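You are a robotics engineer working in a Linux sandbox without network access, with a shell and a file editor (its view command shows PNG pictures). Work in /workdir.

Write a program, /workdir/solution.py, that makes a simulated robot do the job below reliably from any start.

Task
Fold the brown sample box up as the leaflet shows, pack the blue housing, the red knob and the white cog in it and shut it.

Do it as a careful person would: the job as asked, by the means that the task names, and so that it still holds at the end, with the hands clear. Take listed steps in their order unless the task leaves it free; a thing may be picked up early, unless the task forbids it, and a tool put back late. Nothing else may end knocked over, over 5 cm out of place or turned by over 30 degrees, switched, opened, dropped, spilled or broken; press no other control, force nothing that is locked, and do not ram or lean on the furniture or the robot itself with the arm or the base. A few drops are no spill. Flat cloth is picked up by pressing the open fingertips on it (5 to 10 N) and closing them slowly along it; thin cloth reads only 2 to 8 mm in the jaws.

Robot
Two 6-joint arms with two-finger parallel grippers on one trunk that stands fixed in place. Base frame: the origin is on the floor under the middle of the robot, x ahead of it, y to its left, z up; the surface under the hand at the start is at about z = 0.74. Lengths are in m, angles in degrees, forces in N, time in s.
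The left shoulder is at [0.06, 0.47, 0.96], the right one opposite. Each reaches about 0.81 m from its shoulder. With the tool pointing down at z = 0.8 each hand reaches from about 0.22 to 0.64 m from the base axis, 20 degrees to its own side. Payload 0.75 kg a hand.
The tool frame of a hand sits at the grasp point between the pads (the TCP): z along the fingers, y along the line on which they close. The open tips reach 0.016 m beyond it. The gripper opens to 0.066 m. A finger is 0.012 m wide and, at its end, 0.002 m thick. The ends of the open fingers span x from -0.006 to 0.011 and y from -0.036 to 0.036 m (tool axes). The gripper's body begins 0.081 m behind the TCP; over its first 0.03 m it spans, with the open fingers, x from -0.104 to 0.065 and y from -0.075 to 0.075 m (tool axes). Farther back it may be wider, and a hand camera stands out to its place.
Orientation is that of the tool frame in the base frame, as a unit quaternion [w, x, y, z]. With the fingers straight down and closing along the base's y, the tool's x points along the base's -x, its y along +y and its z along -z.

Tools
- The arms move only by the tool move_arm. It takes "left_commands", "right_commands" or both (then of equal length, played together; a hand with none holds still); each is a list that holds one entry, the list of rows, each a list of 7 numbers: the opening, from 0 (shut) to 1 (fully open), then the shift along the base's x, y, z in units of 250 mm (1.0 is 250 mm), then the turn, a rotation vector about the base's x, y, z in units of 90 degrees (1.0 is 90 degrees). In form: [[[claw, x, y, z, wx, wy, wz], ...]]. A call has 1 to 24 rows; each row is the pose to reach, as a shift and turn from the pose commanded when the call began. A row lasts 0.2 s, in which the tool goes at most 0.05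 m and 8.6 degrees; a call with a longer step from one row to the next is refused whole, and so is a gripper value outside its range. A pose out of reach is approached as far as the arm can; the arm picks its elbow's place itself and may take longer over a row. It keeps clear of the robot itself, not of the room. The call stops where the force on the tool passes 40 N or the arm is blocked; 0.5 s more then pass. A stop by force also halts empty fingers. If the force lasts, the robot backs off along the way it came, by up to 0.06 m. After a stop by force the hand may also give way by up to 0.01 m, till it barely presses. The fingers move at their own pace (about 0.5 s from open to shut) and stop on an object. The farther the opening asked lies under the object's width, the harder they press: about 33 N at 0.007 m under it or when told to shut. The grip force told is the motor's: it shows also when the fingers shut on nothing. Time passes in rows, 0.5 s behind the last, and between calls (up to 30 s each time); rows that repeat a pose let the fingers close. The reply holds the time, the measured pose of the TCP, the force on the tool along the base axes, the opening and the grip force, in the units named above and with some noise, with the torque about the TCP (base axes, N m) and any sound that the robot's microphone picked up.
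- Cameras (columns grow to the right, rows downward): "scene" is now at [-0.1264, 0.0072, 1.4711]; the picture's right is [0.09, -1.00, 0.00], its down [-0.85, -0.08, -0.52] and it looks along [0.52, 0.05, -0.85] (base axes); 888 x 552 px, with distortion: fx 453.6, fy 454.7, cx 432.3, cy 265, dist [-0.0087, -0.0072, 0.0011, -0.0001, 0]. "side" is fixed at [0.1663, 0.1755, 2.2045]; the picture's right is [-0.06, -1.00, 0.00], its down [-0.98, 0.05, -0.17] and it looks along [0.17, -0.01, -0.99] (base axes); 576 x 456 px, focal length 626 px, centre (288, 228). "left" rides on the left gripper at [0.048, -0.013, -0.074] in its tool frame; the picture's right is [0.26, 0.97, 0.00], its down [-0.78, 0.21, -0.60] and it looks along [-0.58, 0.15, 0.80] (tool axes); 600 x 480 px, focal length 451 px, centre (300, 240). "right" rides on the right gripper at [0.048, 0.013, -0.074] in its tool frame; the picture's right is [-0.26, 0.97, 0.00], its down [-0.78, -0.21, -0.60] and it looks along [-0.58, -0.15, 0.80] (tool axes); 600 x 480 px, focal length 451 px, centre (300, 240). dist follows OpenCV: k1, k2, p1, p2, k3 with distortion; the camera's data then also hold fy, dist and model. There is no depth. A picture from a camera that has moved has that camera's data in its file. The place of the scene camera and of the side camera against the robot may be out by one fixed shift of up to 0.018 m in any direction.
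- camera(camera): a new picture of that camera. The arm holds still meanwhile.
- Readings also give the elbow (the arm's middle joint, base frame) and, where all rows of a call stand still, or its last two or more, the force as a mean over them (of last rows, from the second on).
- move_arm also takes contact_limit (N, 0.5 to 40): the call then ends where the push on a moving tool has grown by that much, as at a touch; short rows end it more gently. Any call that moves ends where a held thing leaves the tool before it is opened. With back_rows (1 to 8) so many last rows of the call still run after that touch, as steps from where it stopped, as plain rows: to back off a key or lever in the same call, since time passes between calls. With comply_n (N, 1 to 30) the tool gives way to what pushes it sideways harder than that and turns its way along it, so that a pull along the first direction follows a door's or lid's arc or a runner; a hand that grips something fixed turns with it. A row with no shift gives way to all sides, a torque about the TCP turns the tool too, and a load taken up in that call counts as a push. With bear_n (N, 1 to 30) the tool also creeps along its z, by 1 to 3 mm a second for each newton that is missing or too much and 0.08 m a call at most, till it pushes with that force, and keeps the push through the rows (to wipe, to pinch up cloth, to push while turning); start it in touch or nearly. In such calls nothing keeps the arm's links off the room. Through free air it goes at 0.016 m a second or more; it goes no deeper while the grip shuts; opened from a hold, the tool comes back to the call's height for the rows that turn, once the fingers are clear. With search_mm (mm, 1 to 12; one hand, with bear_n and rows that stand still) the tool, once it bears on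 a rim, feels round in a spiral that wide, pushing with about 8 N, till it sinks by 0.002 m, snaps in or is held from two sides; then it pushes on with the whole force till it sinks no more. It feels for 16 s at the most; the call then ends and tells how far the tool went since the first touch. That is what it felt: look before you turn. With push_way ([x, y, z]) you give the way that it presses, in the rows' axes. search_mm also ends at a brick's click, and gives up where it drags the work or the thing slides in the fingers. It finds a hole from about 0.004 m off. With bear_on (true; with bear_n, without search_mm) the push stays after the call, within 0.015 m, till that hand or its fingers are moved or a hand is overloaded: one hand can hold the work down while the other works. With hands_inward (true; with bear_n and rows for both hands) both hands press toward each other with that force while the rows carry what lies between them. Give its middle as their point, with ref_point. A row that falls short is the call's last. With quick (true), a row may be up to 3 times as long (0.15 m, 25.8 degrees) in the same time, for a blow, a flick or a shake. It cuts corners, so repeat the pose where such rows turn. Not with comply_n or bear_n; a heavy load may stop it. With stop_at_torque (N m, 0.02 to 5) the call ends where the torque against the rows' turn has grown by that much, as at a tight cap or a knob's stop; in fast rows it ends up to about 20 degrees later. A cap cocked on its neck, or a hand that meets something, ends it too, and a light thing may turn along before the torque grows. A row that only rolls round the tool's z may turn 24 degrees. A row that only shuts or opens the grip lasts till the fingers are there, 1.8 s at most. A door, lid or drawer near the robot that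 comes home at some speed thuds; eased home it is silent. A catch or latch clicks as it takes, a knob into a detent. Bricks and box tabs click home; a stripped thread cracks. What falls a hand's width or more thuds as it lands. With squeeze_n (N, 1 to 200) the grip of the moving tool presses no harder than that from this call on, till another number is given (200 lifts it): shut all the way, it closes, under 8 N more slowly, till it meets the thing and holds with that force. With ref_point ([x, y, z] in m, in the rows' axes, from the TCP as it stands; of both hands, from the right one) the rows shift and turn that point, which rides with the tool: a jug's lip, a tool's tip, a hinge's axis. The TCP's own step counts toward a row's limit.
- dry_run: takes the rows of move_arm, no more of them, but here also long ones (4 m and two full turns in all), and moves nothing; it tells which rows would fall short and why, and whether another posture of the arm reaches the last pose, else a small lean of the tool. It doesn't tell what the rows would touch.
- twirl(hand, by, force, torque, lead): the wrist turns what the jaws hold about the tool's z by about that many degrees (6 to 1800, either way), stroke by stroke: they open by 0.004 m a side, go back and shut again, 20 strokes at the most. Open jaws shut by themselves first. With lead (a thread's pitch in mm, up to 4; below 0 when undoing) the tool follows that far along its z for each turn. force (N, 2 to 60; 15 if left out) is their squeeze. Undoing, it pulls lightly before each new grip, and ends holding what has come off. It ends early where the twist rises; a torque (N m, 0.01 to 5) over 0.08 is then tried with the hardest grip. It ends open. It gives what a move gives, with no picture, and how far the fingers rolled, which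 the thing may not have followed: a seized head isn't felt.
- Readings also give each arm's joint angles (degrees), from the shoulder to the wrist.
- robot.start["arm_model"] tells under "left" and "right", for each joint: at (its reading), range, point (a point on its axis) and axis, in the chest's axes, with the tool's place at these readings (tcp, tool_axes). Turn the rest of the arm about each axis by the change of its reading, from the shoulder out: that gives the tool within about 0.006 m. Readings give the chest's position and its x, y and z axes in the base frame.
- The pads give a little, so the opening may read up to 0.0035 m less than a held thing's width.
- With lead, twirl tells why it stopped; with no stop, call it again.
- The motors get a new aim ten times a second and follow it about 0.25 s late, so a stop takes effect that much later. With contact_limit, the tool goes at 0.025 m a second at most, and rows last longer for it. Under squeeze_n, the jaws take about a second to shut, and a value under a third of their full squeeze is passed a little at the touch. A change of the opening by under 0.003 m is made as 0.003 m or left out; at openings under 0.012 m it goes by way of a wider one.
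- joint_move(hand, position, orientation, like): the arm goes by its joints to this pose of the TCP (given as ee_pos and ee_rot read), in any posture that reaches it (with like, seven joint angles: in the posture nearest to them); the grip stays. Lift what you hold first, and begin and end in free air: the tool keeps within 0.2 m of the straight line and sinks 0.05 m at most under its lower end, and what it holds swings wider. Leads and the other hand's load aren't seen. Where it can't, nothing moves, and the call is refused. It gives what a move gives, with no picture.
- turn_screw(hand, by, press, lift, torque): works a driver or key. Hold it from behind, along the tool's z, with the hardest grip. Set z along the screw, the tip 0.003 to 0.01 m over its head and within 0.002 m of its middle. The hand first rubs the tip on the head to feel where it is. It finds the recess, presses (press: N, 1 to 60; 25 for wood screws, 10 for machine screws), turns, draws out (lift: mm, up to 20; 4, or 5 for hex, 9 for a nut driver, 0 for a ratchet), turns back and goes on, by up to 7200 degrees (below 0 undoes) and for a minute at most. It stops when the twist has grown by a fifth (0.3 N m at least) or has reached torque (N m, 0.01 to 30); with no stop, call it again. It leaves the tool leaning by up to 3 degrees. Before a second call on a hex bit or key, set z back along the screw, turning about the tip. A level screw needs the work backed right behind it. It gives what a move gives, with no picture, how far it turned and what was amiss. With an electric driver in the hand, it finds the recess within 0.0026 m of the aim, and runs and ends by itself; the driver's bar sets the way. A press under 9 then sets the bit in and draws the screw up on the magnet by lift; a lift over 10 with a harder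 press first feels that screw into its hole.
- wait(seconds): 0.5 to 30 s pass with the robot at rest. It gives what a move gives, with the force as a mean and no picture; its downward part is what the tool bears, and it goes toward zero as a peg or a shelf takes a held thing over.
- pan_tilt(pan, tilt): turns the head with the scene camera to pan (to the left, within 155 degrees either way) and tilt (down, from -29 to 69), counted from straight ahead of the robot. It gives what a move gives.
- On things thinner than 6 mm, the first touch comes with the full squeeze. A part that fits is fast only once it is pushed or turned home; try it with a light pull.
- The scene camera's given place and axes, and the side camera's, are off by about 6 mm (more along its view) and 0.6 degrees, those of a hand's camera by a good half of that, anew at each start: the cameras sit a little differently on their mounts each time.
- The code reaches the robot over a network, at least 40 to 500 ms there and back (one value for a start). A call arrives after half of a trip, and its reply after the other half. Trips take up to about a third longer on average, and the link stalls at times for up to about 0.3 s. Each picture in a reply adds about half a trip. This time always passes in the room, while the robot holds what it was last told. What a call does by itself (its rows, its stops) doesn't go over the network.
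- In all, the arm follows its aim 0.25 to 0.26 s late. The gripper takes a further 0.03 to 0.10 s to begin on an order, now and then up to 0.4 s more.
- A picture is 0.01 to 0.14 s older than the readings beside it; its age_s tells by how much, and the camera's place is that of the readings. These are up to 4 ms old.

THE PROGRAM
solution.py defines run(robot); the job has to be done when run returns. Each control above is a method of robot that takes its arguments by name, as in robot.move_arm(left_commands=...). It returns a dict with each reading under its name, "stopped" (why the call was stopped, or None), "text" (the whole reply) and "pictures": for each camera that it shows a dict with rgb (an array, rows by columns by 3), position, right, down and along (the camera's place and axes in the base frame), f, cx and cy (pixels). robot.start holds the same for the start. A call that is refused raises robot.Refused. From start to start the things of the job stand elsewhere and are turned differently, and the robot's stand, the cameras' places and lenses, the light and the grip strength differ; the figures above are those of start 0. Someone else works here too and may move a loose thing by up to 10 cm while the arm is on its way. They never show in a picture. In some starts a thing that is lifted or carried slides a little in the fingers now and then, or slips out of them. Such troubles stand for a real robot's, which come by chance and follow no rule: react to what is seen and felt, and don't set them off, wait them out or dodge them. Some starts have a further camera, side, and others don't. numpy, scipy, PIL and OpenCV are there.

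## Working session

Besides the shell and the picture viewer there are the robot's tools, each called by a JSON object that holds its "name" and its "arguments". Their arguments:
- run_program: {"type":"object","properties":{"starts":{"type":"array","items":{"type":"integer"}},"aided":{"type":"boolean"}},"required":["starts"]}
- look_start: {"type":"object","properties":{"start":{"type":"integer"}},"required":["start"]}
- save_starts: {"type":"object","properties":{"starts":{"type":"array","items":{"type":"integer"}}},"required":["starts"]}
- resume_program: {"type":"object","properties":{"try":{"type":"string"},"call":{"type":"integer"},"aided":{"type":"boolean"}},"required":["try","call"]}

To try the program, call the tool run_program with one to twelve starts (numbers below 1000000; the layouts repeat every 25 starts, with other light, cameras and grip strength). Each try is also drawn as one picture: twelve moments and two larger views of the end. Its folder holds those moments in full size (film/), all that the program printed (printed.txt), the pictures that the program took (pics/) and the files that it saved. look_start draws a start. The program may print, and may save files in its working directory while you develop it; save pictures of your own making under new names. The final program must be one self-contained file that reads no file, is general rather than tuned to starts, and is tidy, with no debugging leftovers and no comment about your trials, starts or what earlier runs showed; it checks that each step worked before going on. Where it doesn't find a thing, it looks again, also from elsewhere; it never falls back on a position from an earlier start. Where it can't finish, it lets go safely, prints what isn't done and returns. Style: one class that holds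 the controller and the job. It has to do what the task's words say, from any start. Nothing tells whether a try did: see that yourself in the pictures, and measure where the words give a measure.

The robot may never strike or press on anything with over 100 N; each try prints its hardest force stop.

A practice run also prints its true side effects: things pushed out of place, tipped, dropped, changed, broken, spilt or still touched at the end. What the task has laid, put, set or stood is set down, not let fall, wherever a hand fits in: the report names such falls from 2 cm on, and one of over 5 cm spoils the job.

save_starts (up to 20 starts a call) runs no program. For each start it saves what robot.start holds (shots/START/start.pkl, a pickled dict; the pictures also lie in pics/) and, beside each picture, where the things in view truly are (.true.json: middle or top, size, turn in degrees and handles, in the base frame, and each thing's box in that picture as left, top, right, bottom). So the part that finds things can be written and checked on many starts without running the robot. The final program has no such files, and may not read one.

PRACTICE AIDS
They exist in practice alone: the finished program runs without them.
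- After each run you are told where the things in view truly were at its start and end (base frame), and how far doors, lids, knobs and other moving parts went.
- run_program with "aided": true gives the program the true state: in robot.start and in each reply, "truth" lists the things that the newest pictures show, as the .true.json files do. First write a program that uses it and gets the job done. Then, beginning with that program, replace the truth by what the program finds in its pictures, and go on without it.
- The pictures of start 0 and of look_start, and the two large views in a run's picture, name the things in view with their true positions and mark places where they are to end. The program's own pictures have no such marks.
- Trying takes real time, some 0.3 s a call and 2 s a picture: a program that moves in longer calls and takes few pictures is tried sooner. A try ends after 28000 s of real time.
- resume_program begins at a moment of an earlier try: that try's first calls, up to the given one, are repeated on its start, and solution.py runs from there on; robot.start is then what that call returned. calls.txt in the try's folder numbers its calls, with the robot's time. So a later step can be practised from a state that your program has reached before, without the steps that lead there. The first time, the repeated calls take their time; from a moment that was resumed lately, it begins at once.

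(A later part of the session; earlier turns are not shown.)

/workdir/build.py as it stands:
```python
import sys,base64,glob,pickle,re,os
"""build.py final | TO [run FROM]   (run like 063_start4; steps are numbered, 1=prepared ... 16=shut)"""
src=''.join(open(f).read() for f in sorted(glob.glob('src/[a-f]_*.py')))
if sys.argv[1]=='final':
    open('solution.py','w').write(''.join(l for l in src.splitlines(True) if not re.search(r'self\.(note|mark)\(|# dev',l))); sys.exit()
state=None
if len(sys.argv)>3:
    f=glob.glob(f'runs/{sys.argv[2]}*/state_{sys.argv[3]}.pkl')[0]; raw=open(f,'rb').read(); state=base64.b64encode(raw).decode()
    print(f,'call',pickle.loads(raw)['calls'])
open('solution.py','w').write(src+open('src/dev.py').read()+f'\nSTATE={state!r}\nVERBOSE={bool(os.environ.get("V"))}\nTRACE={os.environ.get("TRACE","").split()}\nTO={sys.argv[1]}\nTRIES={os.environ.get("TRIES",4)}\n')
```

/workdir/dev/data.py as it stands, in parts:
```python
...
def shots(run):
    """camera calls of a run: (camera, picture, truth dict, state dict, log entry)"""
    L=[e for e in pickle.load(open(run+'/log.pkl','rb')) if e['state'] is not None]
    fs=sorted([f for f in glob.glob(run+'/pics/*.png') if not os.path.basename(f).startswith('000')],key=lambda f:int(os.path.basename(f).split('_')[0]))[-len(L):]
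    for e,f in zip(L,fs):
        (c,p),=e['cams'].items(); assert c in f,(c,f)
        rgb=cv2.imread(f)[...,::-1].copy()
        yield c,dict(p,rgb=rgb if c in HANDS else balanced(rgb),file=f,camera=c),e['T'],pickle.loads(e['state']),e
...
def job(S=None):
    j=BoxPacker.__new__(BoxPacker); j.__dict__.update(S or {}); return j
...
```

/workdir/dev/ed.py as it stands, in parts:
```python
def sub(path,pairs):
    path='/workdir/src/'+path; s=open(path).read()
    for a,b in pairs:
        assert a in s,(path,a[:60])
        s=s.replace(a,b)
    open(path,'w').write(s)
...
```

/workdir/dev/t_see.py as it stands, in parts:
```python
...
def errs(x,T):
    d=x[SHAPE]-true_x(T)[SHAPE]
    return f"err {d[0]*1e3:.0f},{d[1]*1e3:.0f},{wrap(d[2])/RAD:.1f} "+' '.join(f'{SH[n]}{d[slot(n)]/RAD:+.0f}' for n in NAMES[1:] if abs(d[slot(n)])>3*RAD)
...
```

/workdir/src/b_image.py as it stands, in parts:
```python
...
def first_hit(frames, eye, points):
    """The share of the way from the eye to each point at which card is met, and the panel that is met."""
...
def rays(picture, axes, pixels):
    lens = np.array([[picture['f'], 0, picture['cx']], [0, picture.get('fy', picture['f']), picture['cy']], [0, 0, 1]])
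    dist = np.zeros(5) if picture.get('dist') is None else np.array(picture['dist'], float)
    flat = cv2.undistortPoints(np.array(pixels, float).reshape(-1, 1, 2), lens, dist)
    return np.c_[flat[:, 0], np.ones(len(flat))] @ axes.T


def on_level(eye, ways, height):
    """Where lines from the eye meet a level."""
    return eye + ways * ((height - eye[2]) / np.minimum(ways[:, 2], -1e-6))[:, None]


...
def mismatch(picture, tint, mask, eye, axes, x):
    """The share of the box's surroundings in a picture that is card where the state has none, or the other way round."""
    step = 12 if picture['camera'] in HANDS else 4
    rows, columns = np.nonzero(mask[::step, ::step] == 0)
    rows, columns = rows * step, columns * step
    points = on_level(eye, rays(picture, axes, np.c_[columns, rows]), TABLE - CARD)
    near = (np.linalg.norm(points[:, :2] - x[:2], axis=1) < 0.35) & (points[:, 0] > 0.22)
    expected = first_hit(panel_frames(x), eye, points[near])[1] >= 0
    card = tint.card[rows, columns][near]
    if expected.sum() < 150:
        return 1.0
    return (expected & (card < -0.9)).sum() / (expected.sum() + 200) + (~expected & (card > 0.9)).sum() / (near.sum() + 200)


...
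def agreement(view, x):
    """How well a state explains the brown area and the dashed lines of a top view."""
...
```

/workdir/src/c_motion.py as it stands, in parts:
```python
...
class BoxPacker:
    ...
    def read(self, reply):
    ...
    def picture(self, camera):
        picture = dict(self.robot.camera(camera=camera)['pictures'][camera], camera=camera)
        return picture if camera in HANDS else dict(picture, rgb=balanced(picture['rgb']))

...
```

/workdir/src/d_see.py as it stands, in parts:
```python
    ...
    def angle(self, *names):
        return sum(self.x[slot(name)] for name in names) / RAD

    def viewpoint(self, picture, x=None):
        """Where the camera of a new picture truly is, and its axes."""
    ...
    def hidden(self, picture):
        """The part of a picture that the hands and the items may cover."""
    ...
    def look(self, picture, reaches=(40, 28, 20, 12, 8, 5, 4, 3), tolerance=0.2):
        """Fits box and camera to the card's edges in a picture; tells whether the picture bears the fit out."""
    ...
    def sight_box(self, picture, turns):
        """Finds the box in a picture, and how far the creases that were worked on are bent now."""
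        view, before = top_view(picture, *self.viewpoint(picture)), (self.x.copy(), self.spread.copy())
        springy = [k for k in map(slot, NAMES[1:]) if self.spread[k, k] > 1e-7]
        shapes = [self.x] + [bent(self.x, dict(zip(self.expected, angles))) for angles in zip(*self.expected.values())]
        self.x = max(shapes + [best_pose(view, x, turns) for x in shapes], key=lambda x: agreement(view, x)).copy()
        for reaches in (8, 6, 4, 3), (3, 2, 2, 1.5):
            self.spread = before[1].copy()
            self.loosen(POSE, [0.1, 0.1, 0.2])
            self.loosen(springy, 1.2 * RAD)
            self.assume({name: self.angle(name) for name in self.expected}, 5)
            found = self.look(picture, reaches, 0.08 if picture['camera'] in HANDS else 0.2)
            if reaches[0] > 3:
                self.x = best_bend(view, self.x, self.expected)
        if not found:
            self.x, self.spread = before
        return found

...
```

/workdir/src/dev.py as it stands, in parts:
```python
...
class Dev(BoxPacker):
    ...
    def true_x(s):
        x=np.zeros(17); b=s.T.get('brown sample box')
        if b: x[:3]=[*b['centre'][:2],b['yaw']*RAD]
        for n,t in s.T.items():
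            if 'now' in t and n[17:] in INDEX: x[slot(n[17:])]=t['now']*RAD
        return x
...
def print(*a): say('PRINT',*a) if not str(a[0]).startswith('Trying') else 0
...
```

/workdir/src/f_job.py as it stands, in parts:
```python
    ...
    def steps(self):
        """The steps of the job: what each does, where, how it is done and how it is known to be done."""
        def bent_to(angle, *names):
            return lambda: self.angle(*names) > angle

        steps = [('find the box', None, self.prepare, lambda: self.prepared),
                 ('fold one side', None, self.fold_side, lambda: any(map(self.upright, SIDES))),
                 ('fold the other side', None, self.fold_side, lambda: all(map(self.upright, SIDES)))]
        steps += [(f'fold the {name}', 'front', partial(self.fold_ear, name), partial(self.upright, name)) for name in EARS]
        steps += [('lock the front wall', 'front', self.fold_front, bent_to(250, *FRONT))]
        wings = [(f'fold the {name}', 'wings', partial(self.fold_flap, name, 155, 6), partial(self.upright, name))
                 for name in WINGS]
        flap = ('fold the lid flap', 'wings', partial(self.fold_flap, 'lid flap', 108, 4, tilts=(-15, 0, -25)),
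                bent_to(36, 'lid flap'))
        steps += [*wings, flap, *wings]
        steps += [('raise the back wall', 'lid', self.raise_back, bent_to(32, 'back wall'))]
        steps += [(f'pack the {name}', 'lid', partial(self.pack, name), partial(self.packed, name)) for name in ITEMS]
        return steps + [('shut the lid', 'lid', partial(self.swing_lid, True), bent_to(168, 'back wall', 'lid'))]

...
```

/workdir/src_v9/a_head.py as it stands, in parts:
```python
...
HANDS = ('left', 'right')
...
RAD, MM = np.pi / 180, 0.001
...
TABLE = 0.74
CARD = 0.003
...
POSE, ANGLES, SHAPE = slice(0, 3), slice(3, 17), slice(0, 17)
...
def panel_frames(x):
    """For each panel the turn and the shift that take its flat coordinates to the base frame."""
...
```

```bash
cd /workdir && python3 - <<'E'
exec(open('/workdir/dev/ed.py').read())
sub('f_job.py',[("self.raise_back, bent_to(32, 'back wall'))]","self.raise_back,\n                   lambda: self.angle('back wall') > max(24, 38 - self.angle('lid')))]")])
sub('b_image.py',[("if expected.sum() < 150:","if expected.sum() < 100:")])
E
cat > dev/t_all.py <<'E'
"""redo all looks of some runs with the present code; print the bad ones"""
exec(open('/workdir/dev/t_see.py').read().split("if __name__")[0])
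from multiprocessing import Pool
import copy
fh=first_hit
def one(run):
    out=[]; n=0; least=9999
    for c,p,T,S,e in shots(run):
        if 'brown sample box' not in T or e['call']<13: continue
        j=job(copy.deepcopy(S)); n+=1
        if c=='scene':
            ok=j.sight_box(p,range(-45,46,3)); d=(j.x-true_x(T))[SHAPE]
            if not ok or np.abs(d[:2]).max()>.008 or np.abs(d[3:]).max()>12*RAD: out.append(f"{e['call']} {c} {ok} {errs(j.x,T)} {j.wrong:.2f}")
        else:
            eye,axes=j.viewpoint(p); mask=j.hidden(p); r,cc=np.nonzero(mask[::12,::12]==0)
            pts=on_level(eye,rays(p,axes,np.c_[cc*12,r*12]),TABLE-CARD); near=(np.linalg.norm(pts[:,:2]-j.x[:2],axis=1)<.35)&(pts[:,0]>.22)
            k=(first_hit(panel_frames(j.x),eye,pts[near])[1]>=0).sum()
            if k<200: out.append(f"{e['call']} {c} n={k}")
    return run,n,out
if __name__=='__main__':
    with Pool(4) as P:
        for run,n,out in P.map(one,sorted(glob.glob('runs/'+sys.argv[1]+'*'))): print(run,n,*out,sep='\n   ')
E
nproc; time python3 dev/t_all.py 075 | cut -c1-120
```

```text
2
runs/075_start27
   102
   83 scene True err 1,9,0.7  0.01
   87 right n=84
   106 right n=0
   108 scene True err 0,9,0.7  0.01
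   620 scene True err 1,4,-0.3 lbe+4 lw-3 rw-43 0.01
   751 left n=0
   776 right n=0
   800 right n=19
   844 left n=102
   856 right n=89
   883 scene True err 1,-1,0.1 lid+4 fl-38 lbe-3 lw-3 rw+5 0.03
runs/075_start28
   98
   16 right n=38
   32 right n=0
   167 scene True err 4,-8,-1.7  0.03
   204 scene True err 5,-9,-1.9 lbe+3 0.03
   210 scene True err 5,-9,-2.0  0.03
   704 left n=0
   730 right n=0
   756 right n=0
   801 right n=71
   814 left n=96
   843 scene True err 2,3,-0.8 lid+5 fl-39 lbe-3 rbe-5 0.04
runs/075_start31
   103
   15 scene True err -10,5,0.4  0.02
   16 scene True err -9,4,0.3  0.02
   107 right n=0
   124 right n=0
   143 right n=66
   160 right n=22
   735 left n=0
   757 scene True err -3,8,0.3 wt+3 bw-7 lid+6 fl-4 lbe-3 lw-4 rbe-4 0.02
   762 right n=12
   782 scene True err -3,8,0.2 wt+3 bw-8 lid+8 fl-4 lbe-4 lw-5 rbe-4 rw+4 0.01
   783 scene True err -3,8,0.5 wt+3 bw-9 lid+9 fl-4 lbe-3 lw-5 rbe-5 rw+5 0.01
   787 right n=18
   832 left n=103
   844 right n=85
   885 scene True err -3,-2,0.4 wt+3 lid+5 fl-39 lbe-4 rbe-5 0.04
runs/075_start55
   99
   92 right n=0
   111 right n=0
   223 right n=5
   429 left n=195
   736 left n=37
   761 right n=50
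   786 right n=22
   833 left n=82
   845 right n=86
   873 scene True err 1,-6,0.2 bw-6 lid+5 fl-40 0.05
runs/075_start57
   158
   35 right n=0
   114 right n=43
   132 right n=0
   498 scene True err -3,-3,-0.0 wt-6 iw+14 rfe+9 0.01
   751 scene True err -1,-1,0.1 lbe-3 lw-41 rbe-3 0.00
   984 left n=0
   1011 right n=0
   1037 right n=0
   1155 right n=74
   1168 left n=86
   1181 left n=0
   1185 left n=0
   1205 left n=43
   1207 scene False err -110,237,-23.9 wt-4 iw+5 bw+78 lid+23 lbe+17 rbe+6 0.25
   1211 left n=170
   1216 right n=0
   1235 right n=0
   1237 scene False err -141,470,10.1 wt-4 iw+5 bw+77 lid+21 lbe+16 rbe+6 0.28
   1241 left n=188
   1246 right n=0
   1251 scene False err 191,-226,7.1 wt-4 iw+5 bw+77 lid+18 lbe+16 rbe+6 0.24
   1253 left n=18
   1255 left n=0
   1267 scene False err 1,-144,-26.9 wt-4 iw+5 bw+76 lid+18 lbe+16 rbe+6 0.31
   1270 left n=95
   1279 scene False err 13,-7,-10.2 wt-4 iw+5 bw+76 lid+18 lbe+16 rbe+6 0.27
   1281 left n=138
runs/075_start59
   101
   17 right n=1
   36 right n=0
   43 left n=108
   65 right n=121
   243 right n=45
   262 right n=0
   762 left n=0
   787 right n=0
   814 right n=0
   857 left n=106
   870 right n=77
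   899 scene True err 2,4,-0.2 bw-11 fl-22 lbe-13 rbe-4 0.04
real	1m16.339s
user	2m22.290s
sys	0m3.189s
```

```bash
cd /workdir && python3 - <<'E'
exec(open('/workdir/dev/ed.py').read())
sub('b_image.py',[('''    if expected.sum() < 100:
        return 1.0
''','')])
sub('d_see.py',[("found = self.look(picture, reaches, 0.08 if picture['camera'] in HANDS else 0.2)","found = agreement(view, self.x) > 4000 and self.look(picture, reaches, 0.08 if picture['camera'] in HANDS else 0.2)")])
E
python3 dev/t_see.py 075_start27 87 106 075_start31 107 143 075_start55 92 075_start57 1177
```

```text
075_start27 87 right {} True err 1,8,0.7  0.01
075_start27 106 right {} True err 1,9,0.7  0.0
075_start31 107 right {} True err -7,5,0.1  0.0
075_start31 143 right {} True err -5,3,0.1 rfe+3 0.0
075_start55 92 right {} True err 2,-0,0.4  0.0
075_start57 1177 scene {'back wall': (0, 50, 90), 'lid': (0, 40, 90)} True err -1,-1,0.2 wt-4 iw+5 bw+3 0.01
```

View /workdir/v/m.png

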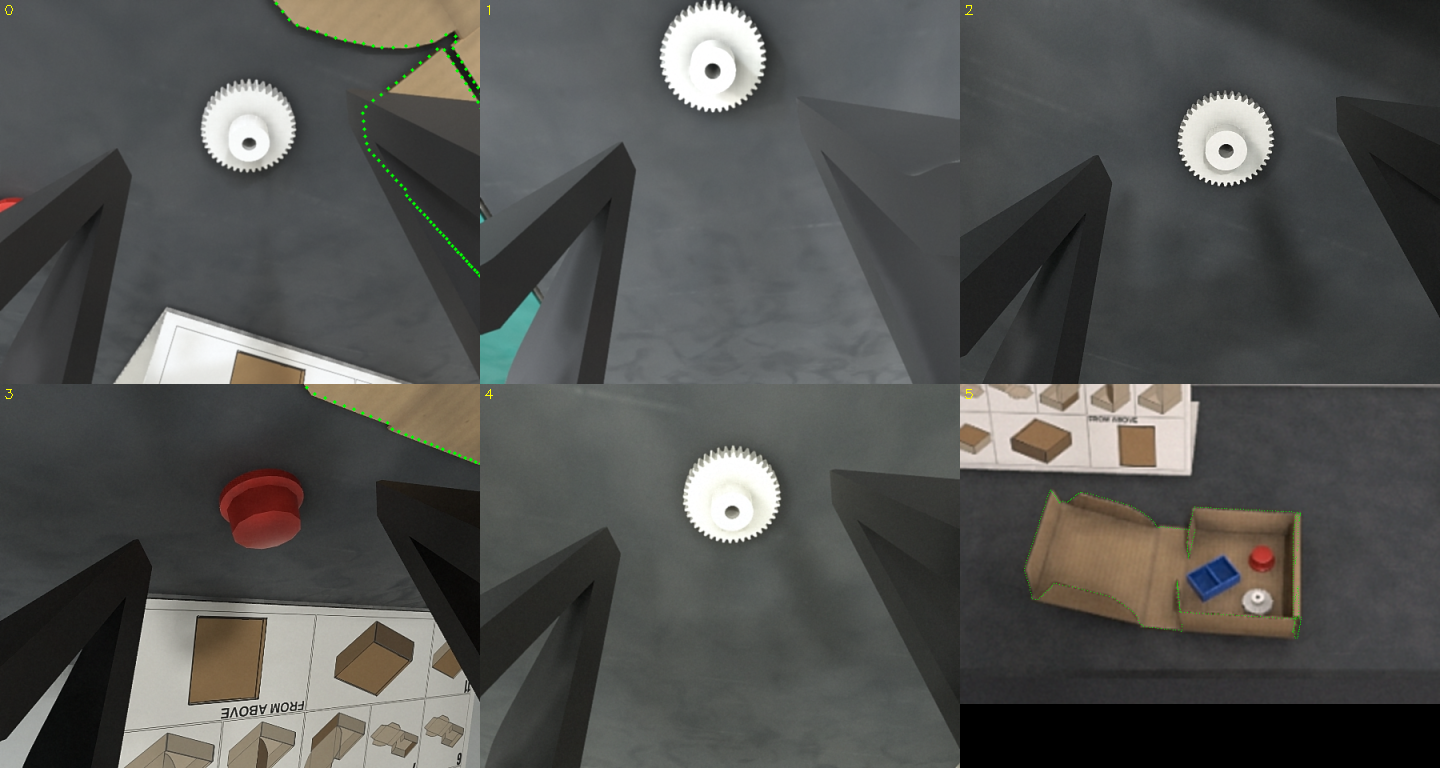

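```bash
cd /workdir && TRIES=8 python3 build.py 99 && python3 -c "import solution"
```

```text
(no output)
```

{"name": "run_program", "arguments": {"starts": [57,30,32,34,50,51,53,54,58,60], "aided": true}}

```text
start 57: the program ran to its end; ended at 1777 s after 899 calls; force stops 0; side effects: none; picture: runs/076_start57/film.png
truly, at the start (base frame, m): brown sample box middle [0.368, 0.075, 0.741], turned 16.0 degrees; blue housing middle [0.308, 0.486, 0.75], turned 42.0 degrees; brown sample box inside top [0.367, 0.077, 0.743], turned 16.0 degrees; red knob middle [0.38, -0.238, 0.75], turned -160.0 degrees; white cog middle [0.311, -0.189, 0.75], turned 61.0 degrees; brown sample box left front ear middle [0.285, -0.061, 0.741], turned to -0.0 degrees (shut 90.0, open 0.0); brown sample box inner wall middle [0.415, -0.086, 0.741], turned to -0.0 degrees (shut 90.0, open 0.0); brown sample box wall top middle [0.406, -0.058, 0.741], turned to -0.0 degrees (shut 90.0, open 0.0); brown sample box front wall middle [0.398, -0.029, 0.741], turned to -0.0 degrees (shut 90.0, open 0.0); brown sample box back wall middle [0.337, 0.179, 0.741], turned to -0.0 degrees (shut 90.0, open 0.0); brown sample box lid middle [0.308, 0.278, 0.741], turned to 0.0 degrees (shut 90.0, open 0.0); brown sample box right back ear middle [0.451, 0.211, 0.741], turned to 0.0 degrees (shut 90.0, open 0.0); brown sample box right lid wing middle [0.411, 0.311, 0.741], turned to 0.0 degrees (shut 90.0, open 0.0); brown sample box left side middle [0.254, 0.042, 0.741], turned to 0.0 degrees (shut 90.0, open 0.0); brown sample box left back ear middle [0.224, 0.145, 0.741], turned to 0.0 degrees (shut 90.0, open 0.0); brown sample box right side middle [0.481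, 0.108, 0.741], turned to 0.0 degrees (shut 90.0, open 0.0)
truly, at the end (base frame, m): brown sample box middle [0.378, -0.034, 0.741], turned -2.0 degrees; blue housing middle [0.375, 0.003, 0.753], turned -58.0 degrees; brown sample box inside top [0.378, -0.032, 0.743], turned -2.0 degrees; red knob middle [0.416, -0.066, 0.753], turned -147.0 degrees; white cog middle [0.332, -0.06, 0.753], turned 69.0 degrees; trimmed frame middle [0.417, -0.626, 0.815], turned 179.0 degrees; spacer tube middle [0.225, -0.657, 0.828], turned -90.0 degrees; trimmed frame middle [0.401, -0.694, 0.815], turned -1.0 degrees; spacer tube middle [0.225, -0.717, 0.828], turned -90.0 degrees; peg board middle [0.225, -0.687, 0.76], turned -90.0 degrees; trimmed frame middle [0.419, -0.762, 0.815], turned -179.0 degrees; brown sample box wall top middle [0.374, -0.112, 0.794], turned to 90.6 degrees (shut 90.0, open 0.0); brown sample box left front ear middle [0.312, -0.109, 0.768], turned to 89.6 degrees (shut 90.0, open 0.0); brown sample box front wall middle [0.374, -0.116, 0.768], turned to 89.5 degrees (shut 90.0, open 0.0); brown sample box inner wall middle [0.374, -0.109, 0.768], turned to 88.6 degrees (shut 90.0, open 0.0); brown sample box lid flap middle [0.375, -0.104, 0.769], turned to 86.3 degrees (shut 90.0, open 0.0)
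truly, parts that move: brown sample box left front ear turns from 90 (shut) to 0 (open) degrees: -0 at the start, -71.5 to 145.7 on the way, 89.6 at the end; brown sample box inner wall turns from 90 (shut) to 0 (open) degrees: -0 at the start, -0 to 110.3 on the way, 88.6 at the end; brown sample box wall top turns from 90 (shut) to 0 (open) degrees: -0 at the start, -0 to 98.3 on the way, 90.6 at the end; brown sample box front wall turns from 90 (shut) to 0 (open) degrees: -0 at the start, -0.1 to 90.5 on the way, 89.5 at the end; brown sample box back wall turns from 90 (shut) to 0 (open) degrees: -0 at the start, -0.9 to 90.5 on the way, 87.7 at the end; brown sample box lid turns from 90 (shut) to 0 (open) degrees: 0 at the start, -0.5 to 93.5 on the way, 93.5 at the end; brown sample box right back ear turns from 90 (shut) to 0 (open) degrees: 0 at the start, -76.5 to 150.1 on the way, 89.5 at the end; brown sample box right lid wing turns from 90 (shut) to 0 (open) degrees: 0 at the start, 0 to 171 on the way, 101.2 at the end

start 30: the program ran to its end; ended at 1801 s after 833 calls; force stops 0; side effects: none; picture: runs/076_start30/film.png
truly, at the start (base frame, m): brown sample box middle [0.345, 0.166, 0.741], turned 177.0 degrees; blue housing middle [0.366, 0.492, 0.75], turned 118.0 degrees; brown sample box inside top [0.345, 0.164, 0.743], turned 177.0 degrees; red knob middle [0.263, -0.318, 0.75], turned -59.0 degrees; white cog middle [0.483, -0.263, 0.75], turned -102.0 degrees; brown sample box inner wall middle [0.352, 0.334, 0.741], turned to -0.0 degrees (shut 90.0, open 0.0); brown sample box left front ear middle [0.468, 0.268, 0.741], turned to -0.0 degrees (shut 90.0, open 0.0); brown sample box wall top middle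 [0.351, 0.304, 0.741], turned to -0.0 degrees (shut 90.0, open 0.0); brown sample box front wall middle [0.35, 0.274, 0.741], turned to -0.0 degrees (shut 90.0, open 0.0); brown sample box left side middle [0.463, 0.161, 0.741], turned to 0.0 degrees (shut 90.0, open 0.0); brown sample box right front ear middle [0.232, 0.279, 0.741], turned to -0.0 degrees (shut 90.0, open 0.0); brown sample box lid middle [0.335, -0.045, 0.741], turned to 0.0 degrees (shut 90.0, open 0.0); brown sample box right lid wing middle [0.228, -0.043, 0.741], turned to 0.0 degrees (shut 90.0, open 0.0); leaflet middle [0.69, 0.199, 0.873], turned -82.0 degrees; brown sample box lid flap middle [0.331, -0.143, 0.741], turned to 0.0 degrees (shut 90.0, open 0.0); brown sample box back wall middle [0.34, 0.058, 0.741], turned to -0.0 degrees (shut 90.0, open 0.0)
truly, at the end (base frame, m): brown sample box middle [0.38, 0.042, 0.741], turned -179.0 degrees; blue housing middle [0.382, 0.013, 0.753], turned 125.0 degrees; red knob middle [0.335, 0.069, 0.753], turned -107.0 degrees; white cog middle [0.423, 0.074, 0.753], turned -139.0 degrees; spacer tube middle [0.275, -0.707, 0.828], turned -90.0 degrees; trimmed frame middle [0.467, -0.676, 0.815], turned 179.0 degrees; spacer tube middle [0.275, -0.767, 0.828], turned -90.0 degrees; trimmed frame middle [0.451, -0.744, 0.815], turned -1.0 degrees; peg board middle [0.275, -0.737, 0.76], turned -90.0 degrees; brown sample box wall top middle [0.379, 0.12, 0.795], turned to 79.2 degrees (shut 90.0, open 0.0); brown sample box right front ear middle [0.317, 0.12, 0.768], turned to 89.6 degrees (shut 90.0, open 0.0); brown sample box front wall middle [0.379, 0.124, 0.768], turned to 89.6 degrees (shut 90.0, open 0.0); brown sample box inner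 wall middle [0.379, 0.117, 0.77], turned to 99.9 degrees (shut 90.0, open 0.0); brown sample box lid flap middle [0.379, 0.112, 0.772], turned to 87.3 degrees (shut 90.0, open 0.0); brown sample box left front ear middle [0.441, 0.121, 0.768], turned to 89.6 degrees (shut 90.0, open 0.0); trimmed frame middle [0.469, -0.812, 0.815], turned -179.0 degrees
truly, parts that move: brown sample box inner wall turns from 90 (shut) to 0 (open) degrees: -0 at the start, -0 to 118.9 on the way, 99.9 at the end; brown sample box left front ear turns from 90 (shut) to 0 (open) degrees: -0 at the start, -74.7 to 148.5 on the way, 89.6 at the end; brown sample box wall top turns from 90 (shut) to 0 (open) degrees: -0 at the start, -0 to 97.8 on the way, 79.2 at the end; brown sample box front wall turns from 90 (shut) to 0 (open) degrees: -0 at the start, -0.2 to 90.5 on the way, 89.6 at the end; brown sample box left side turns from 90 (shut) to 0 (open) degrees: 0 at the start, 0 to 159.8 on the way, 90 at the end; brown sample box right front ear turns from 90 (shut) to 0 (open) degrees: -0 at the start, -70.9 to 144.8 on the way, 89.6 at the end; brown sample box lid turns from 90 (shut) to 0 (open) degrees: 0 at the start, -0.5 to 92.5 on the way, 92.5 at the end; brown sample box right lid wing turns from 90 (shut) to 0 (open) degrees: 0 at the start, 0 to 162.7 on the way, 96.9 at the end

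start 32: the program ran to its end; ended at 1610 s after 859 calls; force stops 0; side effects: none; picture: runs/076_start32/film.png
truly, at the start (base frame, m): brown sample box middle [0.368, 0.075, 0.741], turned 16.0 degrees; blue housing middle [0.308, 0.486, 0.75], turned 42.0 degrees; brown sample box inside top [0.367, 0.077, 0.743], turned 16.0 degrees; red knob middle [0.38, -0.238, 0.75], turned -160.0 degrees; white cog middle [0.311, -0.189, 0.75], turned 61.0 degrees; brown sample box left front ear middle [0.285, -0.061, 0.741], turned to -0.0 degrees (shut 90.0, open 0.0); brown sample box inner wall middle [0.415, -0.086, 0.741], turned to -0.0 degrees (shut 90.0, open 0.0); brown sample box wall top middle [0.406, -0.058, 0.741], turned to -0.0 degrees (shut 90.0, open 0.0); brown sample box front wall middle [0.398, -0.029, 0.741], turned to -0.0 degrees (shut 90.0, open 0.0); brown sample box back wall middle [0.337, 0.179, 0.741], turned to -0.0 degrees (shut 90.0, open 0.0); brown sample box lid middle [0.308, 0.278, 0.741], turned to 0.0 degrees (shut 90.0, open 0.0); brown sample box right back ear middle [0.451, 0.211, 0.741], turned to 0.0 degrees (shut 90.0, open 0.0); brown sample box right lid wing middle [0.411, 0.311, 0.741], turned to 0.0 degrees (shut 90.0, open 0.0); brown sample box left side middle [0.254, 0.042, 0.741], turned to 0.0 degrees (shut 90.0, open 0.0); brown sample box left back ear middle [0.224, 0.145, 0.741], turned to 0.0 degrees (shut 90.0, open 0.0); brown sample box right side middle [0.481, 0.108, 0.741], turned to 0.0 degrees (shut 90.0, open 0.0)
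truly, at the end (base frame, m): brown sample box middle [0.379, -0.037, 0.741], turned 0.0 degrees; blue housing middle [0.375, -0.002, 0.753], turned -59.0 degrees; brown sample box inside top [0.379, -0.035, 0.743], turned 0.0 degrees; red knob middle [0.424, -0.064, 0.753], turned -124.0 degrees; white cog middle [0.334, -0.071, 0.753], turned 71.0 degrees; trimmed frame middle [0.417, -0.626, 0.815], turned 179.0 degrees; spacer tube middle [0.225, -0.657, 0.828], turned -90.0 degrees; trimmed frame middle [0.401, -0.694, 0.815], turned -1.0 degrees; spacer tube middle [0.225, -0.717, 0.828], turned -90.0 degrees; peg board middle [0.225, -0.687, 0.76], turned -90.0 degrees; trimmed frame middle [0.419, -0.762, 0.815], turned -179.0 degrees; brown sample box wall top middle [0.378, -0.115, 0.795], turned to 85.1 degrees (shut 90.0, open 0.0); brown sample box left front ear middle [0.316, -0.115, 0.768], turned to 89.6 degrees (shut 90.0, open 0.0); brown sample box front wall middle [0.378, -0.119, 0.768], turned to 89.5 degrees (shut 90.0, open 0.0); brown sample box inner wall middle [0.378, -0.112, 0.769], turned to 94.1 degrees (shut 90.0, open 0.0); brown sample box lid flap middle [0.378, -0.107, 0.769], turned to 86.6 degrees (shut 90.0, open 0.0)
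truly, parts that move: brown sample box left front ear turns from 90 (shut) to 0 (open) degrees: -0 at the start, -69.8 to 145.5 on the way, 89.6 at the end; brown sample box inner wall turns from 90 (shut) to 0 (open) degrees: -0 at the start, -0 to 113.6 on the way, 94.1 at the end; brown sample box wall top turns from 90 (shut) to 0 (open) degrees: -0 at the start, -0 to 98.3 on the way, 85.1 at the end; brown sample box front wall turns from 90 (shut) to 0 (open) degrees: -0 at the start, -0 to 90.5 on the way, 89.5 at the end; brown sample box back wall turns from 90 (shut) to 0 (open) degrees: -0 at the start, -0.8 to 90.5 on the way, 87.9 at the end; brown sample box lid turns from 90 (shut) to 0 (open) degrees: 0 at the start, -0.5 to 93.3 on the way, 93.3 at the end; brown sample box right back ear turns from 90 (shut) to 0 (open) degrees: 0 at the start, -74.7 to 149 on the way, 89.5 at the end; brown sample box right lid wing turns from 90 (shut) to 0 (open) degrees: 0 at the start, 0 to 172 on the way, 101.9 at the end

start 34: the program ran to its end; ended at 1739 s after 936 calls; force stops 1, the hardest at 40 N; side effects: none; picture: runs/076_start34/film.png
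truly, at the start (base frame, m): brown sample box middle [0.373, 0.096, 0.741], turned -142.0 degrees; blue housing middle [0.401, 0.381, 0.75], turned 63.0 degrees; brown sample box inside top [0.375, 0.095, 0.743], turned -142.0 degrees; red knob middle [0.489, -0.357, 0.75], turned 177.0 degrees; white cog middle [0.522, -0.27, 0.75], turned -78.0 degrees; brown sample box left front ear middle [0.401, 0.254, 0.741], turned to -0.0 degrees (shut 90.0, open 0.0); brown sample box left side middle [0.467, 0.168, 0.741], turned to 0.0 degrees (shut 90.0, open 0.0); brown sample box front wall middle [0.307, 0.182, 0.741], turned to -0.0 degrees (shut 90.0, open 0.0); brown sample box wall top middle [0.289, 0.206, 0.741], turned to -0.0 degrees (shut 90.0, open 0.0); brown sample box inner wall middle [0.271, 0.229, 0.741], turned to -0.0 degrees (shut 90.0, open 0.0); brown sample box left back ear middle [0.533, 0.083, 0.741], turned to 0.0 degrees (shut 90.0, open 0.0); brown sample box back wall middle [0.44, 0.011, 0.741], turned to -0.0 degrees (shut 90.0, open 0.0); brown sample box right front ear middle [0.214, 0.11, 0.741], turned to -0.0 degrees (shut 90.0, open 0.0); brown sample box right side middle [0.28, 0.024, 0.741], turned to 0.0 degrees (shut 90.0, open 0.0); brown sample box right back ear middle [0.346, -0.061, 0.741], turned to 0.0 degrees (shut 90.0, open 0.0); brown sample box right lid wing middle [0.419, -0.139, 0.741], turned to 0.0 degrees (shut 90.0, open 0.0)
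truly, at the end (base frame, m): brown sample box middle [0.379, 0.04, 0.741], turned -180.0 degrees; blue housing middle [0.377, 0.01, 0.753], turned -57.0 degrees; brown sample box inside top [0.379, 0.039, 0.743], turned -180.0 degrees; red knob middle [0.334, 0.063, 0.753], turned -176.0 degrees; white cog middle [0.42, 0.066, 0.753], turned -6.0 degrees; spacer tube middle [0.275, -0.707, 0.828], turned -90.0 degrees; trimmed frame middle [0.467, -0.676, 0.815], turned 179.0 degrees; spacer tube middle [0.275, -0.767, 0.828], turned -90.0 degrees; trimmed frame middle [0.451, -0.744, 0.815], turned -1.0 degrees; peg board middle [0.275, -0.737, 0.76], turned -90.0 degrees; brown sample box wall top middle [0.379, 0.119, 0.795], turned to 78.4 degrees (shut 90.0, open 0.0); brown sample box right front ear middle [0.317, 0.119, 0.768], turned to 89.6 degrees (shut 90.0, open 0.0); brown sample box front wall middle [0.379, 0.122, 0.768], turned to 89.6 degrees (shut 90.0, open 0.0); brown sample box inner wall middle [0.379, 0.115, 0.77], turned to 100.6 degrees (shut 90.0, open 0.0); brown sample box lid flap middle [0.379, 0.11, 0.768], turned to 85.8 degrees (shut 90.0, open 0.0); brown sample box left front ear middle [0.441, 0.119, 0.768], turned to 89.6 degrees (shut 90.0, open 0.0)
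truly, parts that move: brown sample box left front ear turns from 90 (shut) to 0 (open) degrees: -0 at the start, -73.9 to 147.2 on the way, 89.6 at the end; brown sample box left side turns from 90 (shut) to 0 (open) degrees: 0 at the start, 0 to 159.5 on the way, 90 at the end; brown sample box front wall turns from 90 (shut) to 0 (open) degrees: -0 at the start, -0.2 to 90.5 on the way, 89.6 at the end; brown sample box wall top turns from 90 (shut) to 0 (open) degrees: -0 at the start, -0 to 97.5 on the way, 78.4 at the end; brown sample box inner wall turns from 90 (shut) to 0 (open) degrees: -0 at the start, -0 to 113 on the way, 100.6 at the end; brown sample box left back ear turns from 90 (shut) to 0 (open) degrees: 0 at the start, -73.9 to 147.6 on the way, 89.5 at the end; brown sample box back wall turns from 90 (shut) to 0 (open) degrees: -0 at the start, -1.5 to 90.5 on the way, 87.8 at the end; brown sample box right front ear turns from 90 (shut) to 0 (open) degrees: -0 at the start, -73 to 145.1 on the way, 89.6 at the end

start 50: the program ran to its end; ended at 690 s after 382 calls; force stops 0; side effects: none; picture: runs/076_start50/film.png
truly, at the start (base frame, m): brown sample box middle [0.43, 0.012, 0.741], turned 21.0 degrees; blue housing middle [0.398, 0.533, 0.75], turned 168.0 degrees; brown sample box inside top [0.429, 0.014, 0.743], turned 21.0 degrees; red knob middle [0.351, -0.314, 0.75], turned -62.0 degrees; white cog middle [0.512, -0.243, 0.75], turned -19.0 degrees; brown sample box left front ear middle [0.358, -0.13, 0.741], turned to -0.0 degrees (shut 90.0, open 0.0); brown sample box inner wall middle [0.49, -0.144, 0.741], turned to -0.0 degrees (shut 90.0, open 0.0); brown sample box wall top middle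 [0.479, -0.117, 0.741], turned to -0.0 degrees (shut 90.0, open 0.0); brown sample box front wall middle [0.469, -0.089, 0.741], turned to -0.0 degrees (shut 90.0, open 0.0); brown sample box left side middle [0.319, -0.03, 0.741], turned to 0.0 degrees (shut 90.0, open 0.0); brown sample box right front ear middle [0.578, -0.046, 0.741], turned to -0.0 degrees (shut 90.0, open 0.0); brown sample box lid middle [0.354, 0.21, 0.741], turned to 0.0 degrees (shut 90.0, open 0.0); brown sample box left lid wing middle [0.252, 0.174, 0.741], turned to 0.0 degrees (shut 90.0, open 0.0); brown sample box back wall middle [0.391, 0.113, 0.741], turned to -0.0 degrees (shut 90.0, open 0.0); brown sample box left back ear middle [0.281, 0.07, 0.741], turned to 0.0 degrees (shut 90.0, open 0.0); brown sample box lid flap middle [0.318, 0.301, 0.741], turned to 0.0 degrees (shut 90.0, open 0.0)
truly, at the end (base frame, m): brown sample box middle [0.419, -0.041, 0.742], turned 3.0 degrees; blue housing middle [0.398, 0.533, 0.75], turned 168.0 degrees; brown sample box inside top [0.419, -0.039, 0.743], turned 3.0 degrees; red knob middle [0.351, -0.314, 0.75], turned -62.0 degrees; white cog middle [0.41, -0.408, 0.75], turned -35.0 degrees; brown sample box lid flap middle [0.401, 0.268, 0.741], turned to 0.0 degrees (shut 90.0, open 0.0); brown sample box left lid wing middle [0.3, 0.167, 0.742], turned to 0.0 degrees (shut 90.0, open 0.0); spacer tube middle [0.275, -0.707, 0.828], turned -90.0 degrees; trimmed frame middle [0.467, -0.676, 0.815], turned 179.0 degrees; brown sample box lid middle [0.407, 0.17, 0.742], turned to -0.0 degrees (shut 90.0, open 0.0); spacer tube middle [0.275, -0.767, 0.828], turned -90.0 degrees; trimmed frame middle [0.451, -0.744, 0.815],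 turned -1.0 degrees; brown sample box inner wall middle [0.429, -0.208, 0.742], turned to -0.0 degrees (shut 90.0, open 0.0); peg board middle [0.275, -0.737, 0.76], turned -90.0 degrees; brown sample box wall top middle [0.427, -0.179, 0.742], turned to -0.0 degrees (shut 90.0, open 0.0); brown sample box left front ear middle [0.307, -0.155, 0.742], turned to 0.0 degrees (shut 90.0, open 0.0)
truly, parts that move: brown sample box left front ear turns from 90 (shut) to 0 (open) degrees: -0 at the start, -0 to -0 on the way, 0 at the end; brown sample box inner wall turns from 90 (shut) to 0 (open) degrees: -0 at the start, -0 to -0 on the way, -0 at the end; brown sample box wall top turns from 90 (shut) to 0 (open) degrees: -0 at the start, -0 to -0 on the way, -0 at the end; brown sample box front wall turns from 90 (shut) to 0 (open) degrees: -0 at the start, -0 to -0 on the way, 0 at the end; brown sample box left side turns from 90 (shut) to 0 (open) degrees: 0 at the start, 0 to 5.8 on the way, 0.1 at the end; brown sample box right front ear turns from 90 (shut) to 0 (open) degrees: -0 at the start, -58.9 to -0 on the way, -31.7 at the end; brown sample box lid turns from 90 (shut) to 0 (open) degrees: 0 at the start, 0 to 0 on the way, -0 at the end; brown sample box left lid wing turns from 90 (shut) to 0 (open) degrees: 0 at the start, 0 to 0 on the way, 0 at the end

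start 51: the program ran to its end; ended at 1673 s after 880 calls; force stops 0; side effects: none; picture: runs/076_start51/film.png
truly, at the start (base frame, m): brown sample box middle [0.462, -0.085, 0.741], turned -2.0 degrees; blue housing middle [0.407, 0.352, 0.75], turned -175.0 degrees; brown sample box inside top [0.462, -0.083, 0.743], turned -2.0 degrees; red knob middle [0.304, -0.275, 0.75], turned 104.0 degrees; white cog middle [0.641, -0.3, 0.75], turned 158.0 degrees; brown sample box left back ear middle [0.348, 0.027, 0.741], turned to 0.0 degrees (shut 90.0, open 0.0); brown sample box left front ear middle [0.34, -0.188, 0.741], turned to -0.0 degrees (shut 90.0, open 0.0); brown sample box left lid wing middle [0.363, 0.134, 0.741], turned to 0.0 degrees (shut 90.0, open 0.0); brown sample box inner wall middle [0.455, -0.253, 0.741], turned to -0.0 degrees (shut 90.0, open 0.0); brown sample box wall top middle [0.456, -0.223, 0.741], turned to -0.0 degrees (shut 90.0, open 0.0); brown sample box left side middle [0.344, -0.08, 0.741], turned to 0.0 degrees (shut 90.0, open 0.0); brown sample box front wall middle [0.458, -0.193, 0.741], turned to -0.0 degrees (shut 90.0, open 0.0); brown sample box back wall middle [0.466, 0.023, 0.741], turned to -0.0 degrees (shut 90.0, open 0.0); brown sample box lid middle [0.471, 0.126, 0.741], turned to 0.0 degrees (shut 90.0, open 0.0); brown sample box right front ear middle [0.576, -0.197, 0.741], turned to -0.0 degrees (shut 90.0, open 0.0); brown sample box lid flap middle [0.475, 0.224, 0.741], turned to 0.0 degrees (shut 90.0, open 0.0)
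truly, at the end (base frame, m): brown sample box middle [0.379, -0.044, 0.741], turned 0.0 degrees; blue housing middle [0.379, -0.008, 0.753], turned 127.0 degrees; brown sample box inside top [0.379, -0.042, 0.743], turned 0.0 degrees; red knob middle [0.42, -0.073, 0.753], turned 114.0 degrees; white cog middle [0.337, -0.072, 0.753], turned -124.0 degrees; spacer tube middle [0.325, -0.757, 0.828], turned -90.0 degrees; brown sample box wall top middle [0.38, -0.123, 0.795], turned to 79.3 degrees (shut 90.0, open 0.0); trimmed frame middle [0.517, -0.726, 0.815], turned 179.0 degrees; brown sample box left front ear middle [0.318, -0.123, 0.768], turned to 89.6 degrees (shut 90.0, open 0.0); brown sample box front wall middle [0.38, -0.126, 0.768], turned to 89.6 degrees (shut 90.0, open 0.0); spacer tube middle [0.325, -0.817, 0.828], turned -90.0 degrees; brown sample box lid flap middle [0.38, -0.114, 0.778], turned to 89.1 degrees (shut 90.0, open 0.0); brown sample box inner wall middle [0.38, -0.119, 0.77], turned to 99.8 degrees (shut 90.0, open 0.0); peg board middle [0.325, -0.787, 0.76], turned -90.0 degrees; brown sample box right front ear middle [0.441, -0.122, 0.767], turned to 89.6 degrees (shut 90.0, open 0.0); trimmed frame middle [0.501, -0.794, 0.815], turned -1.0 degrees
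truly, parts that move: brown sample box left back ear turns from 90 (shut) to 0 (open) degrees: 0 at the start, -73.2 to 150.9 on the way, 89.5 at the end; brown sample box left front ear turns from 90 (shut) to 0 (open) degrees: -0 at the start, -73.2 to 145.8 on the way, 89.6 at the end; brown sample box left lid wing turns from 90 (shut) to 0 (open) degrees: 0 at the start, 0 to 165.9 on the way, 98.4 at the end; brown sample box inner wall turns from 90 (shut) to 0 (open) degrees: -0 at the start, -0 to 111.1 on the way, 99.8 at the end; brown sample box wall top turns from 90 (shut) to 0 (open) degrees: -0 at the start, -0 to 97.8 on the way, 79.3 at the end; brown sample box left side turns from 90 (shut) to 0 (open) degrees: 0 at the start, 0 to 159.3 on the way, 89.9 at the end; brown sample box front wall turns from 90 (shut) to 0 (open) degrees: -0 at the start, -0 to 90.5 on the way, 89.6 at the end; brown sample box back wall turns from 90 (shut) to 0 (open) degrees: -0 at the start, -0.9 to 90.5 on the way, 87.5 at the end

start 53: the program ran to its end; ended at 1755 s after 929 calls; force stops 1, the hardest at 40 N; side effects: none; picture: runs/076_start53/film.png
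truly, at the start (base frame, m): brown sample box middle [0.305, -0.075, 0.741], turned -33.0 degrees; blue housing middle [0.459, 0.439, 0.75], turned -24.0 degrees; brown sample box inside top [0.306, -0.073, 0.743], turned -33.0 degrees; red knob middle [0.349, -0.315, 0.75], turned 30.0 degrees; white cog middle [0.429, -0.303, 0.75], turned 20.0 degrees; brown sample box left lid wing middle [0.33, 0.164, 0.741], turned to 0.0 degrees (shut 90.0, open 0.0); brown sample box left back ear middle [0.264, 0.079, 0.741], turned to 0.0 degrees (shut 90.0, open 0.0); brown sample box back wall middle [0.364, 0.016, 0.741], turned to -0.0 degrees (shut 90.0, open 0.0); brown sample box lid middle [0.419, 0.103, 0.741], turned to 0.0 degrees (shut 90.0, open 0.0); brown sample box right front ear middle [0.347, -0.229, 0.741], turned to -0.0 degrees (shut 90.0, open 0.0); brown sample box lid flap middle [0.472, 0.186, 0.741], turned to 0.0 degrees (shut 90.0, open 0.0); brown sample box left side middle [0.206, -0.011, 0.741], turned to 0.0 degrees (shut 90.0, open 0.0); brown sample box right lid wing middle [0.511, 0.048, 0.741], turned to 0.0 degrees (shut 90.0, open 0.0); brown sample box right back ear middle [0.463, -0.048, 0.741], turned to 0.0 degrees (shut 90.0, open 0.0); brown sample box right side middle [0.405, -0.138, 0.741], turned to 0.0 degrees (shut 90.0, open 0.0); brown sample box front wall middle [0.247, -0.166, 0.741], turned to -0.0 degrees (shut 90.0, open 0.0)
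truly, at the end (base frame, m): brown sample box middle [0.382, -0.042, 0.741], turned -1.0 degrees; blue housing middle [0.382, -0.006, 0.753], turned -57.0 degrees; brown sample box inside top [0.382, -0.04, 0.743], turned -1.0 degrees; red knob middle [0.423, -0.071, 0.753], turned 68.0 degrees; white cog middle [0.34, -0.071, 0.753], turned 47.0 degrees; trimmed frame middle [0.417, -0.726, 0.815], turned 179.0 degrees; spacer tube middle [0.225, -0.757, 0.828], turned -90.0 degrees; brown sample box wall top middle [0.381, -0.12, 0.794], turned to 91.5 degrees (shut 90.0, open 0.0); trimmed frame middle [0.401, -0.794, 0.815], turned -1.0 degrees; brown sample box front wall middle [0.381, -0.124, 0.768], turned to 89.5 degrees (shut 90.0, open 0.0); brown sample box inner wall middle [0.381, -0.116, 0.768], turned to 87.8 degrees (shut 90.0, open 0.0); brown sample box lid flap middle [0.382, -0.112, 0.767], turned to 85.6 degrees (shut 90.0, open 0.0); spacer tube middle [0.225, -0.817, 0.828], turned -90.0 degrees; brown sample box right front ear middle [0.443, -0.121, 0.768], turned to 89.6 degrees (shut 90.0, open 0.0); peg board middle [0.225, -0.787, 0.76], turned -90.0 degrees
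truly, parts that move: brown sample box left lid wing turns from 90 (shut) to 0 (open) degrees: 0 at the start, 0 to 169.6 on the way, 100.7 at the end; brown sample box left back ear turns from 90 (shut) to 0 (open) degrees: 0 at the start, -74 to 149.9 on the way, 89.5 at the end; brown sample box back wall turns from 90 (shut) to 0 (open) degrees: -0 at the start, -0.7 to 90.5 on the way, 87.8 at the end; brown sample box lid turns from 90 (shut) to 0 (open) degrees: 0 at the start, -0.5 to 94.2 on the way, 94.2 at the end; brown sample box right front ear turns from 90 (shut) to 0 (open) degrees: -0 at the start, -66.8 to 147 on the way, 89.6 at the end; brown sample box lid flap turns from 90 (shut) to 0 (open) degrees: 0 at the start, 0 to 114.1 on the way, 85.6 at the end; brown sample box left side turns from 90 (shut) to 0 (open) degrees: 0 at the start, 0 to 159.6 on the way, 89.6 at the end; brown sample box right lid wing turns from 90 (shut) to 0 (open) degrees: 0 at the start, 0 to 172 on the way, 102 at the end

start 54: the program ran to its end; ended at 1955 s after 851 calls; force stops 0; side effects: none; picture: runs/076_start54/film.png
truly, at the start (base frame, m): brown sample box middle [0.435, -0.02, 0.741], turned -2.0 degrees; blue housing middle [0.62, 0.39, 0.75], turned 100.0 degrees; brown sample box inside top [0.435, -0.018, 0.743], turned -2.0 degrees; red knob middle [0.516, -0.269, 0.75], turned -91.0 degrees; white cog middle [0.295, -0.218, 0.75], turned -129.0 degrees; brown sample box left back ear middle [0.32, 0.091, 0.741], turned to 0.0 degrees (shut 90.0, open 0.0); brown sample box left lid wing middle [0.335, 0.198, 0.741], turned to 0.0 degrees (shut 90.0, open 0.0); brown sample box back wall middle [0.438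, 0.088, 0.741], turned to -0.0 degrees (shut 90.0, open 0.0); brown sample box left front ear middle [0.313, -0.124, 0.741], turned to -0.0 degrees (shut 90.0, open 0.0); brown sample box left side middle [0.317, -0.016, 0.741], turned to 0.0 degrees (shut 90.0, open 0.0); brown sample box lid middle [0.442, 0.191, 0.741], turned to 0.0 degrees (shut 90.0, open 0.0); brown sample box wall top middle [0.43, -0.158, 0.741], turned to -0.0 degrees (shut 90.0, open 0.0); brown sample box inner wall middle [0.429, -0.188, 0.741], turned to -0.0 degrees (shut 90.0, open 0.0); brown sample box front wall middle [0.431, -0.128, 0.741], turned to -0.0 degrees (shut 90.0, open 0.0); brown sample box lid flap middle [0.445, 0.289, 0.741], turned to 0.0 degrees (shut 90.0, open 0.0); brown sample box right back ear middle [0.556, 0.083, 0.741], turned to 0.0 degrees (shut 90.0, open 0.0)
truly, at the end (base frame, m): brown sample box middle [0.382, -0.043, 0.741], turned -2.0 degrees; blue housing middle [0.383, -0.007, 0.753], turned 124.0 degrees; brown sample box inside top [0.382, -0.042, 0.743], turned -2.0 degrees; red knob middle [0.422, -0.074, 0.753], turned -68.0 degrees; white cog middle [0.339, -0.074, 0.753], turned -121.0 degrees; spacer tube middle [0.325, -0.757, 0.828], turned -90.0 degrees; trimmed frame middle [0.517, -0.726, 0.815], turned 179.0 degrees; brown sample box wall top middle [0.38, -0.122, 0.795], turned to 80.7 degrees (shut 90.0, open 0.0); brown sample box left front ear middle [0.317, -0.12, 0.768], turned to 89.6 degrees (shut 90.0, open 0.0); spacer tube middle [0.325, -0.817, 0.828], turned -90.0 degrees; brown sample box front wall middle [0.379, -0.125, 0.768], turned to 89.5 degrees (shut 90.0, open 0.0); brown sample box inner wall middle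 [0.38, -0.118, 0.769], turned to 98.4 degrees (shut 90.0, open 0.0); brown sample box lid flap middle [0.38, -0.114, 0.768], turned to 86.0 degrees (shut 90.0, open 0.0); peg board middle [0.325, -0.787, 0.76], turned -90.0 degrees; brown sample box right front ear middle [0.441, -0.124, 0.767], turned to 89.6 degrees (shut 90.0, open 0.0); trimmed frame middle [0.501, -0.794, 0.815], turned -1.0 degrees
truly, parts that move: brown sample box left back ear turns from 90 (shut) to 0 (open) degrees: 0 at the start, -72.1 to 150.4 on the way, 89.5 at the end; brown sample box left lid wing turns from 90 (shut) to 0 (open) degrees: 0 at the start, 0 to 164.5 on the way, 97.9 at the end; brown sample box back wall turns from 90 (shut) to 0 (open) degrees: -0 at the start, -1.3 to 90.5 on the way, 87.7 at the end; brown sample box left front ear turns from 90 (shut) to 0 (open) degrees: -0 at the start, -72.1 to 146.3 on the way, 89.6 at the end; brown sample box left side turns from 90 (shut) to 0 (open) degrees: 0 at the start, 0 to 159 on the way, 89.6 at the end; brown sample box lid turns from 90 (shut) to 0 (open) degrees: 0 at the start, -0.8 to 93.8 on the way, 93.8 at the end; brown sample box wall top turns from 90 (shut) to 0 (open) degrees: -0 at the start, -0 to 97.2 on the way, 80.7 at the end; brown sample box inner wall turns from 90 (shut) to 0 (open) degrees: -0 at the start, -0 to 118.5 on the way, 98.4 at the end

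start 58: the program ran to its end; ended at 1562 s after 813 calls; force stops 0; side effects: none; picture: runs/076_start58/film.png
truly, at the start (base frame, m): brown sample box middle [0.338, -0.052, 0.741], turned 21.0 degrees; blue housing middle [0.426, 0.357, 0.75], turned -70.0 degrees; brown sample box inside top [0.337, -0.051, 0.743], turned 21.0 degrees; red knob middle [0.426, -0.307, 0.75], turned -67.0 degrees; white cog middle [0.389, -0.455, 0.75], turned 59.0 degrees; brown sample box inner wall middle [0.399, -0.209, 0.741], turned to -0.0 degrees (shut 90.0, open 0.0); brown sample box wall top middle [0.388, -0.181, 0.741], turned to -0.0 degrees (shut 90.0, open 0.0); brown sample box front wall middle [0.377, -0.153, 0.741], turned to -0.0 degrees (shut 90.0, open 0.0); brown sample box right front ear middle [0.487, -0.11, 0.741], turned to -0.0 degrees (shut 90.0, open 0.0); brown sample box back wall middle [0.298, 0.048, 0.741], turned to -0.0 degrees (shut 90.0, open 0.0); brown sample box lid middle [0.261, 0.144, 0.741], turned to -0.0 degrees (shut 90.0, open 0.0); brown sample box left front ear middle [0.267, -0.196, 0.741], turned to -0.0 degrees (shut 90.0, open 0.0); brown sample box left back ear middle [0.189, 0.005, 0.741], turned to 0.0 degrees (shut 90.0, open 0.0); brown sample box right back ear middle [0.409, 0.091, 0.741], turned to 0.0 degrees (shut 90.0, open 0.0); brown sample box right lid wing middle [0.36, 0.187, 0.741], turned to 0.0 degrees (shut 90.0, open 0.0); brown sample box left side middle [0.228, -0.095, 0.741], turned to 0.0 degrees (shut 90.0, open 0.0)
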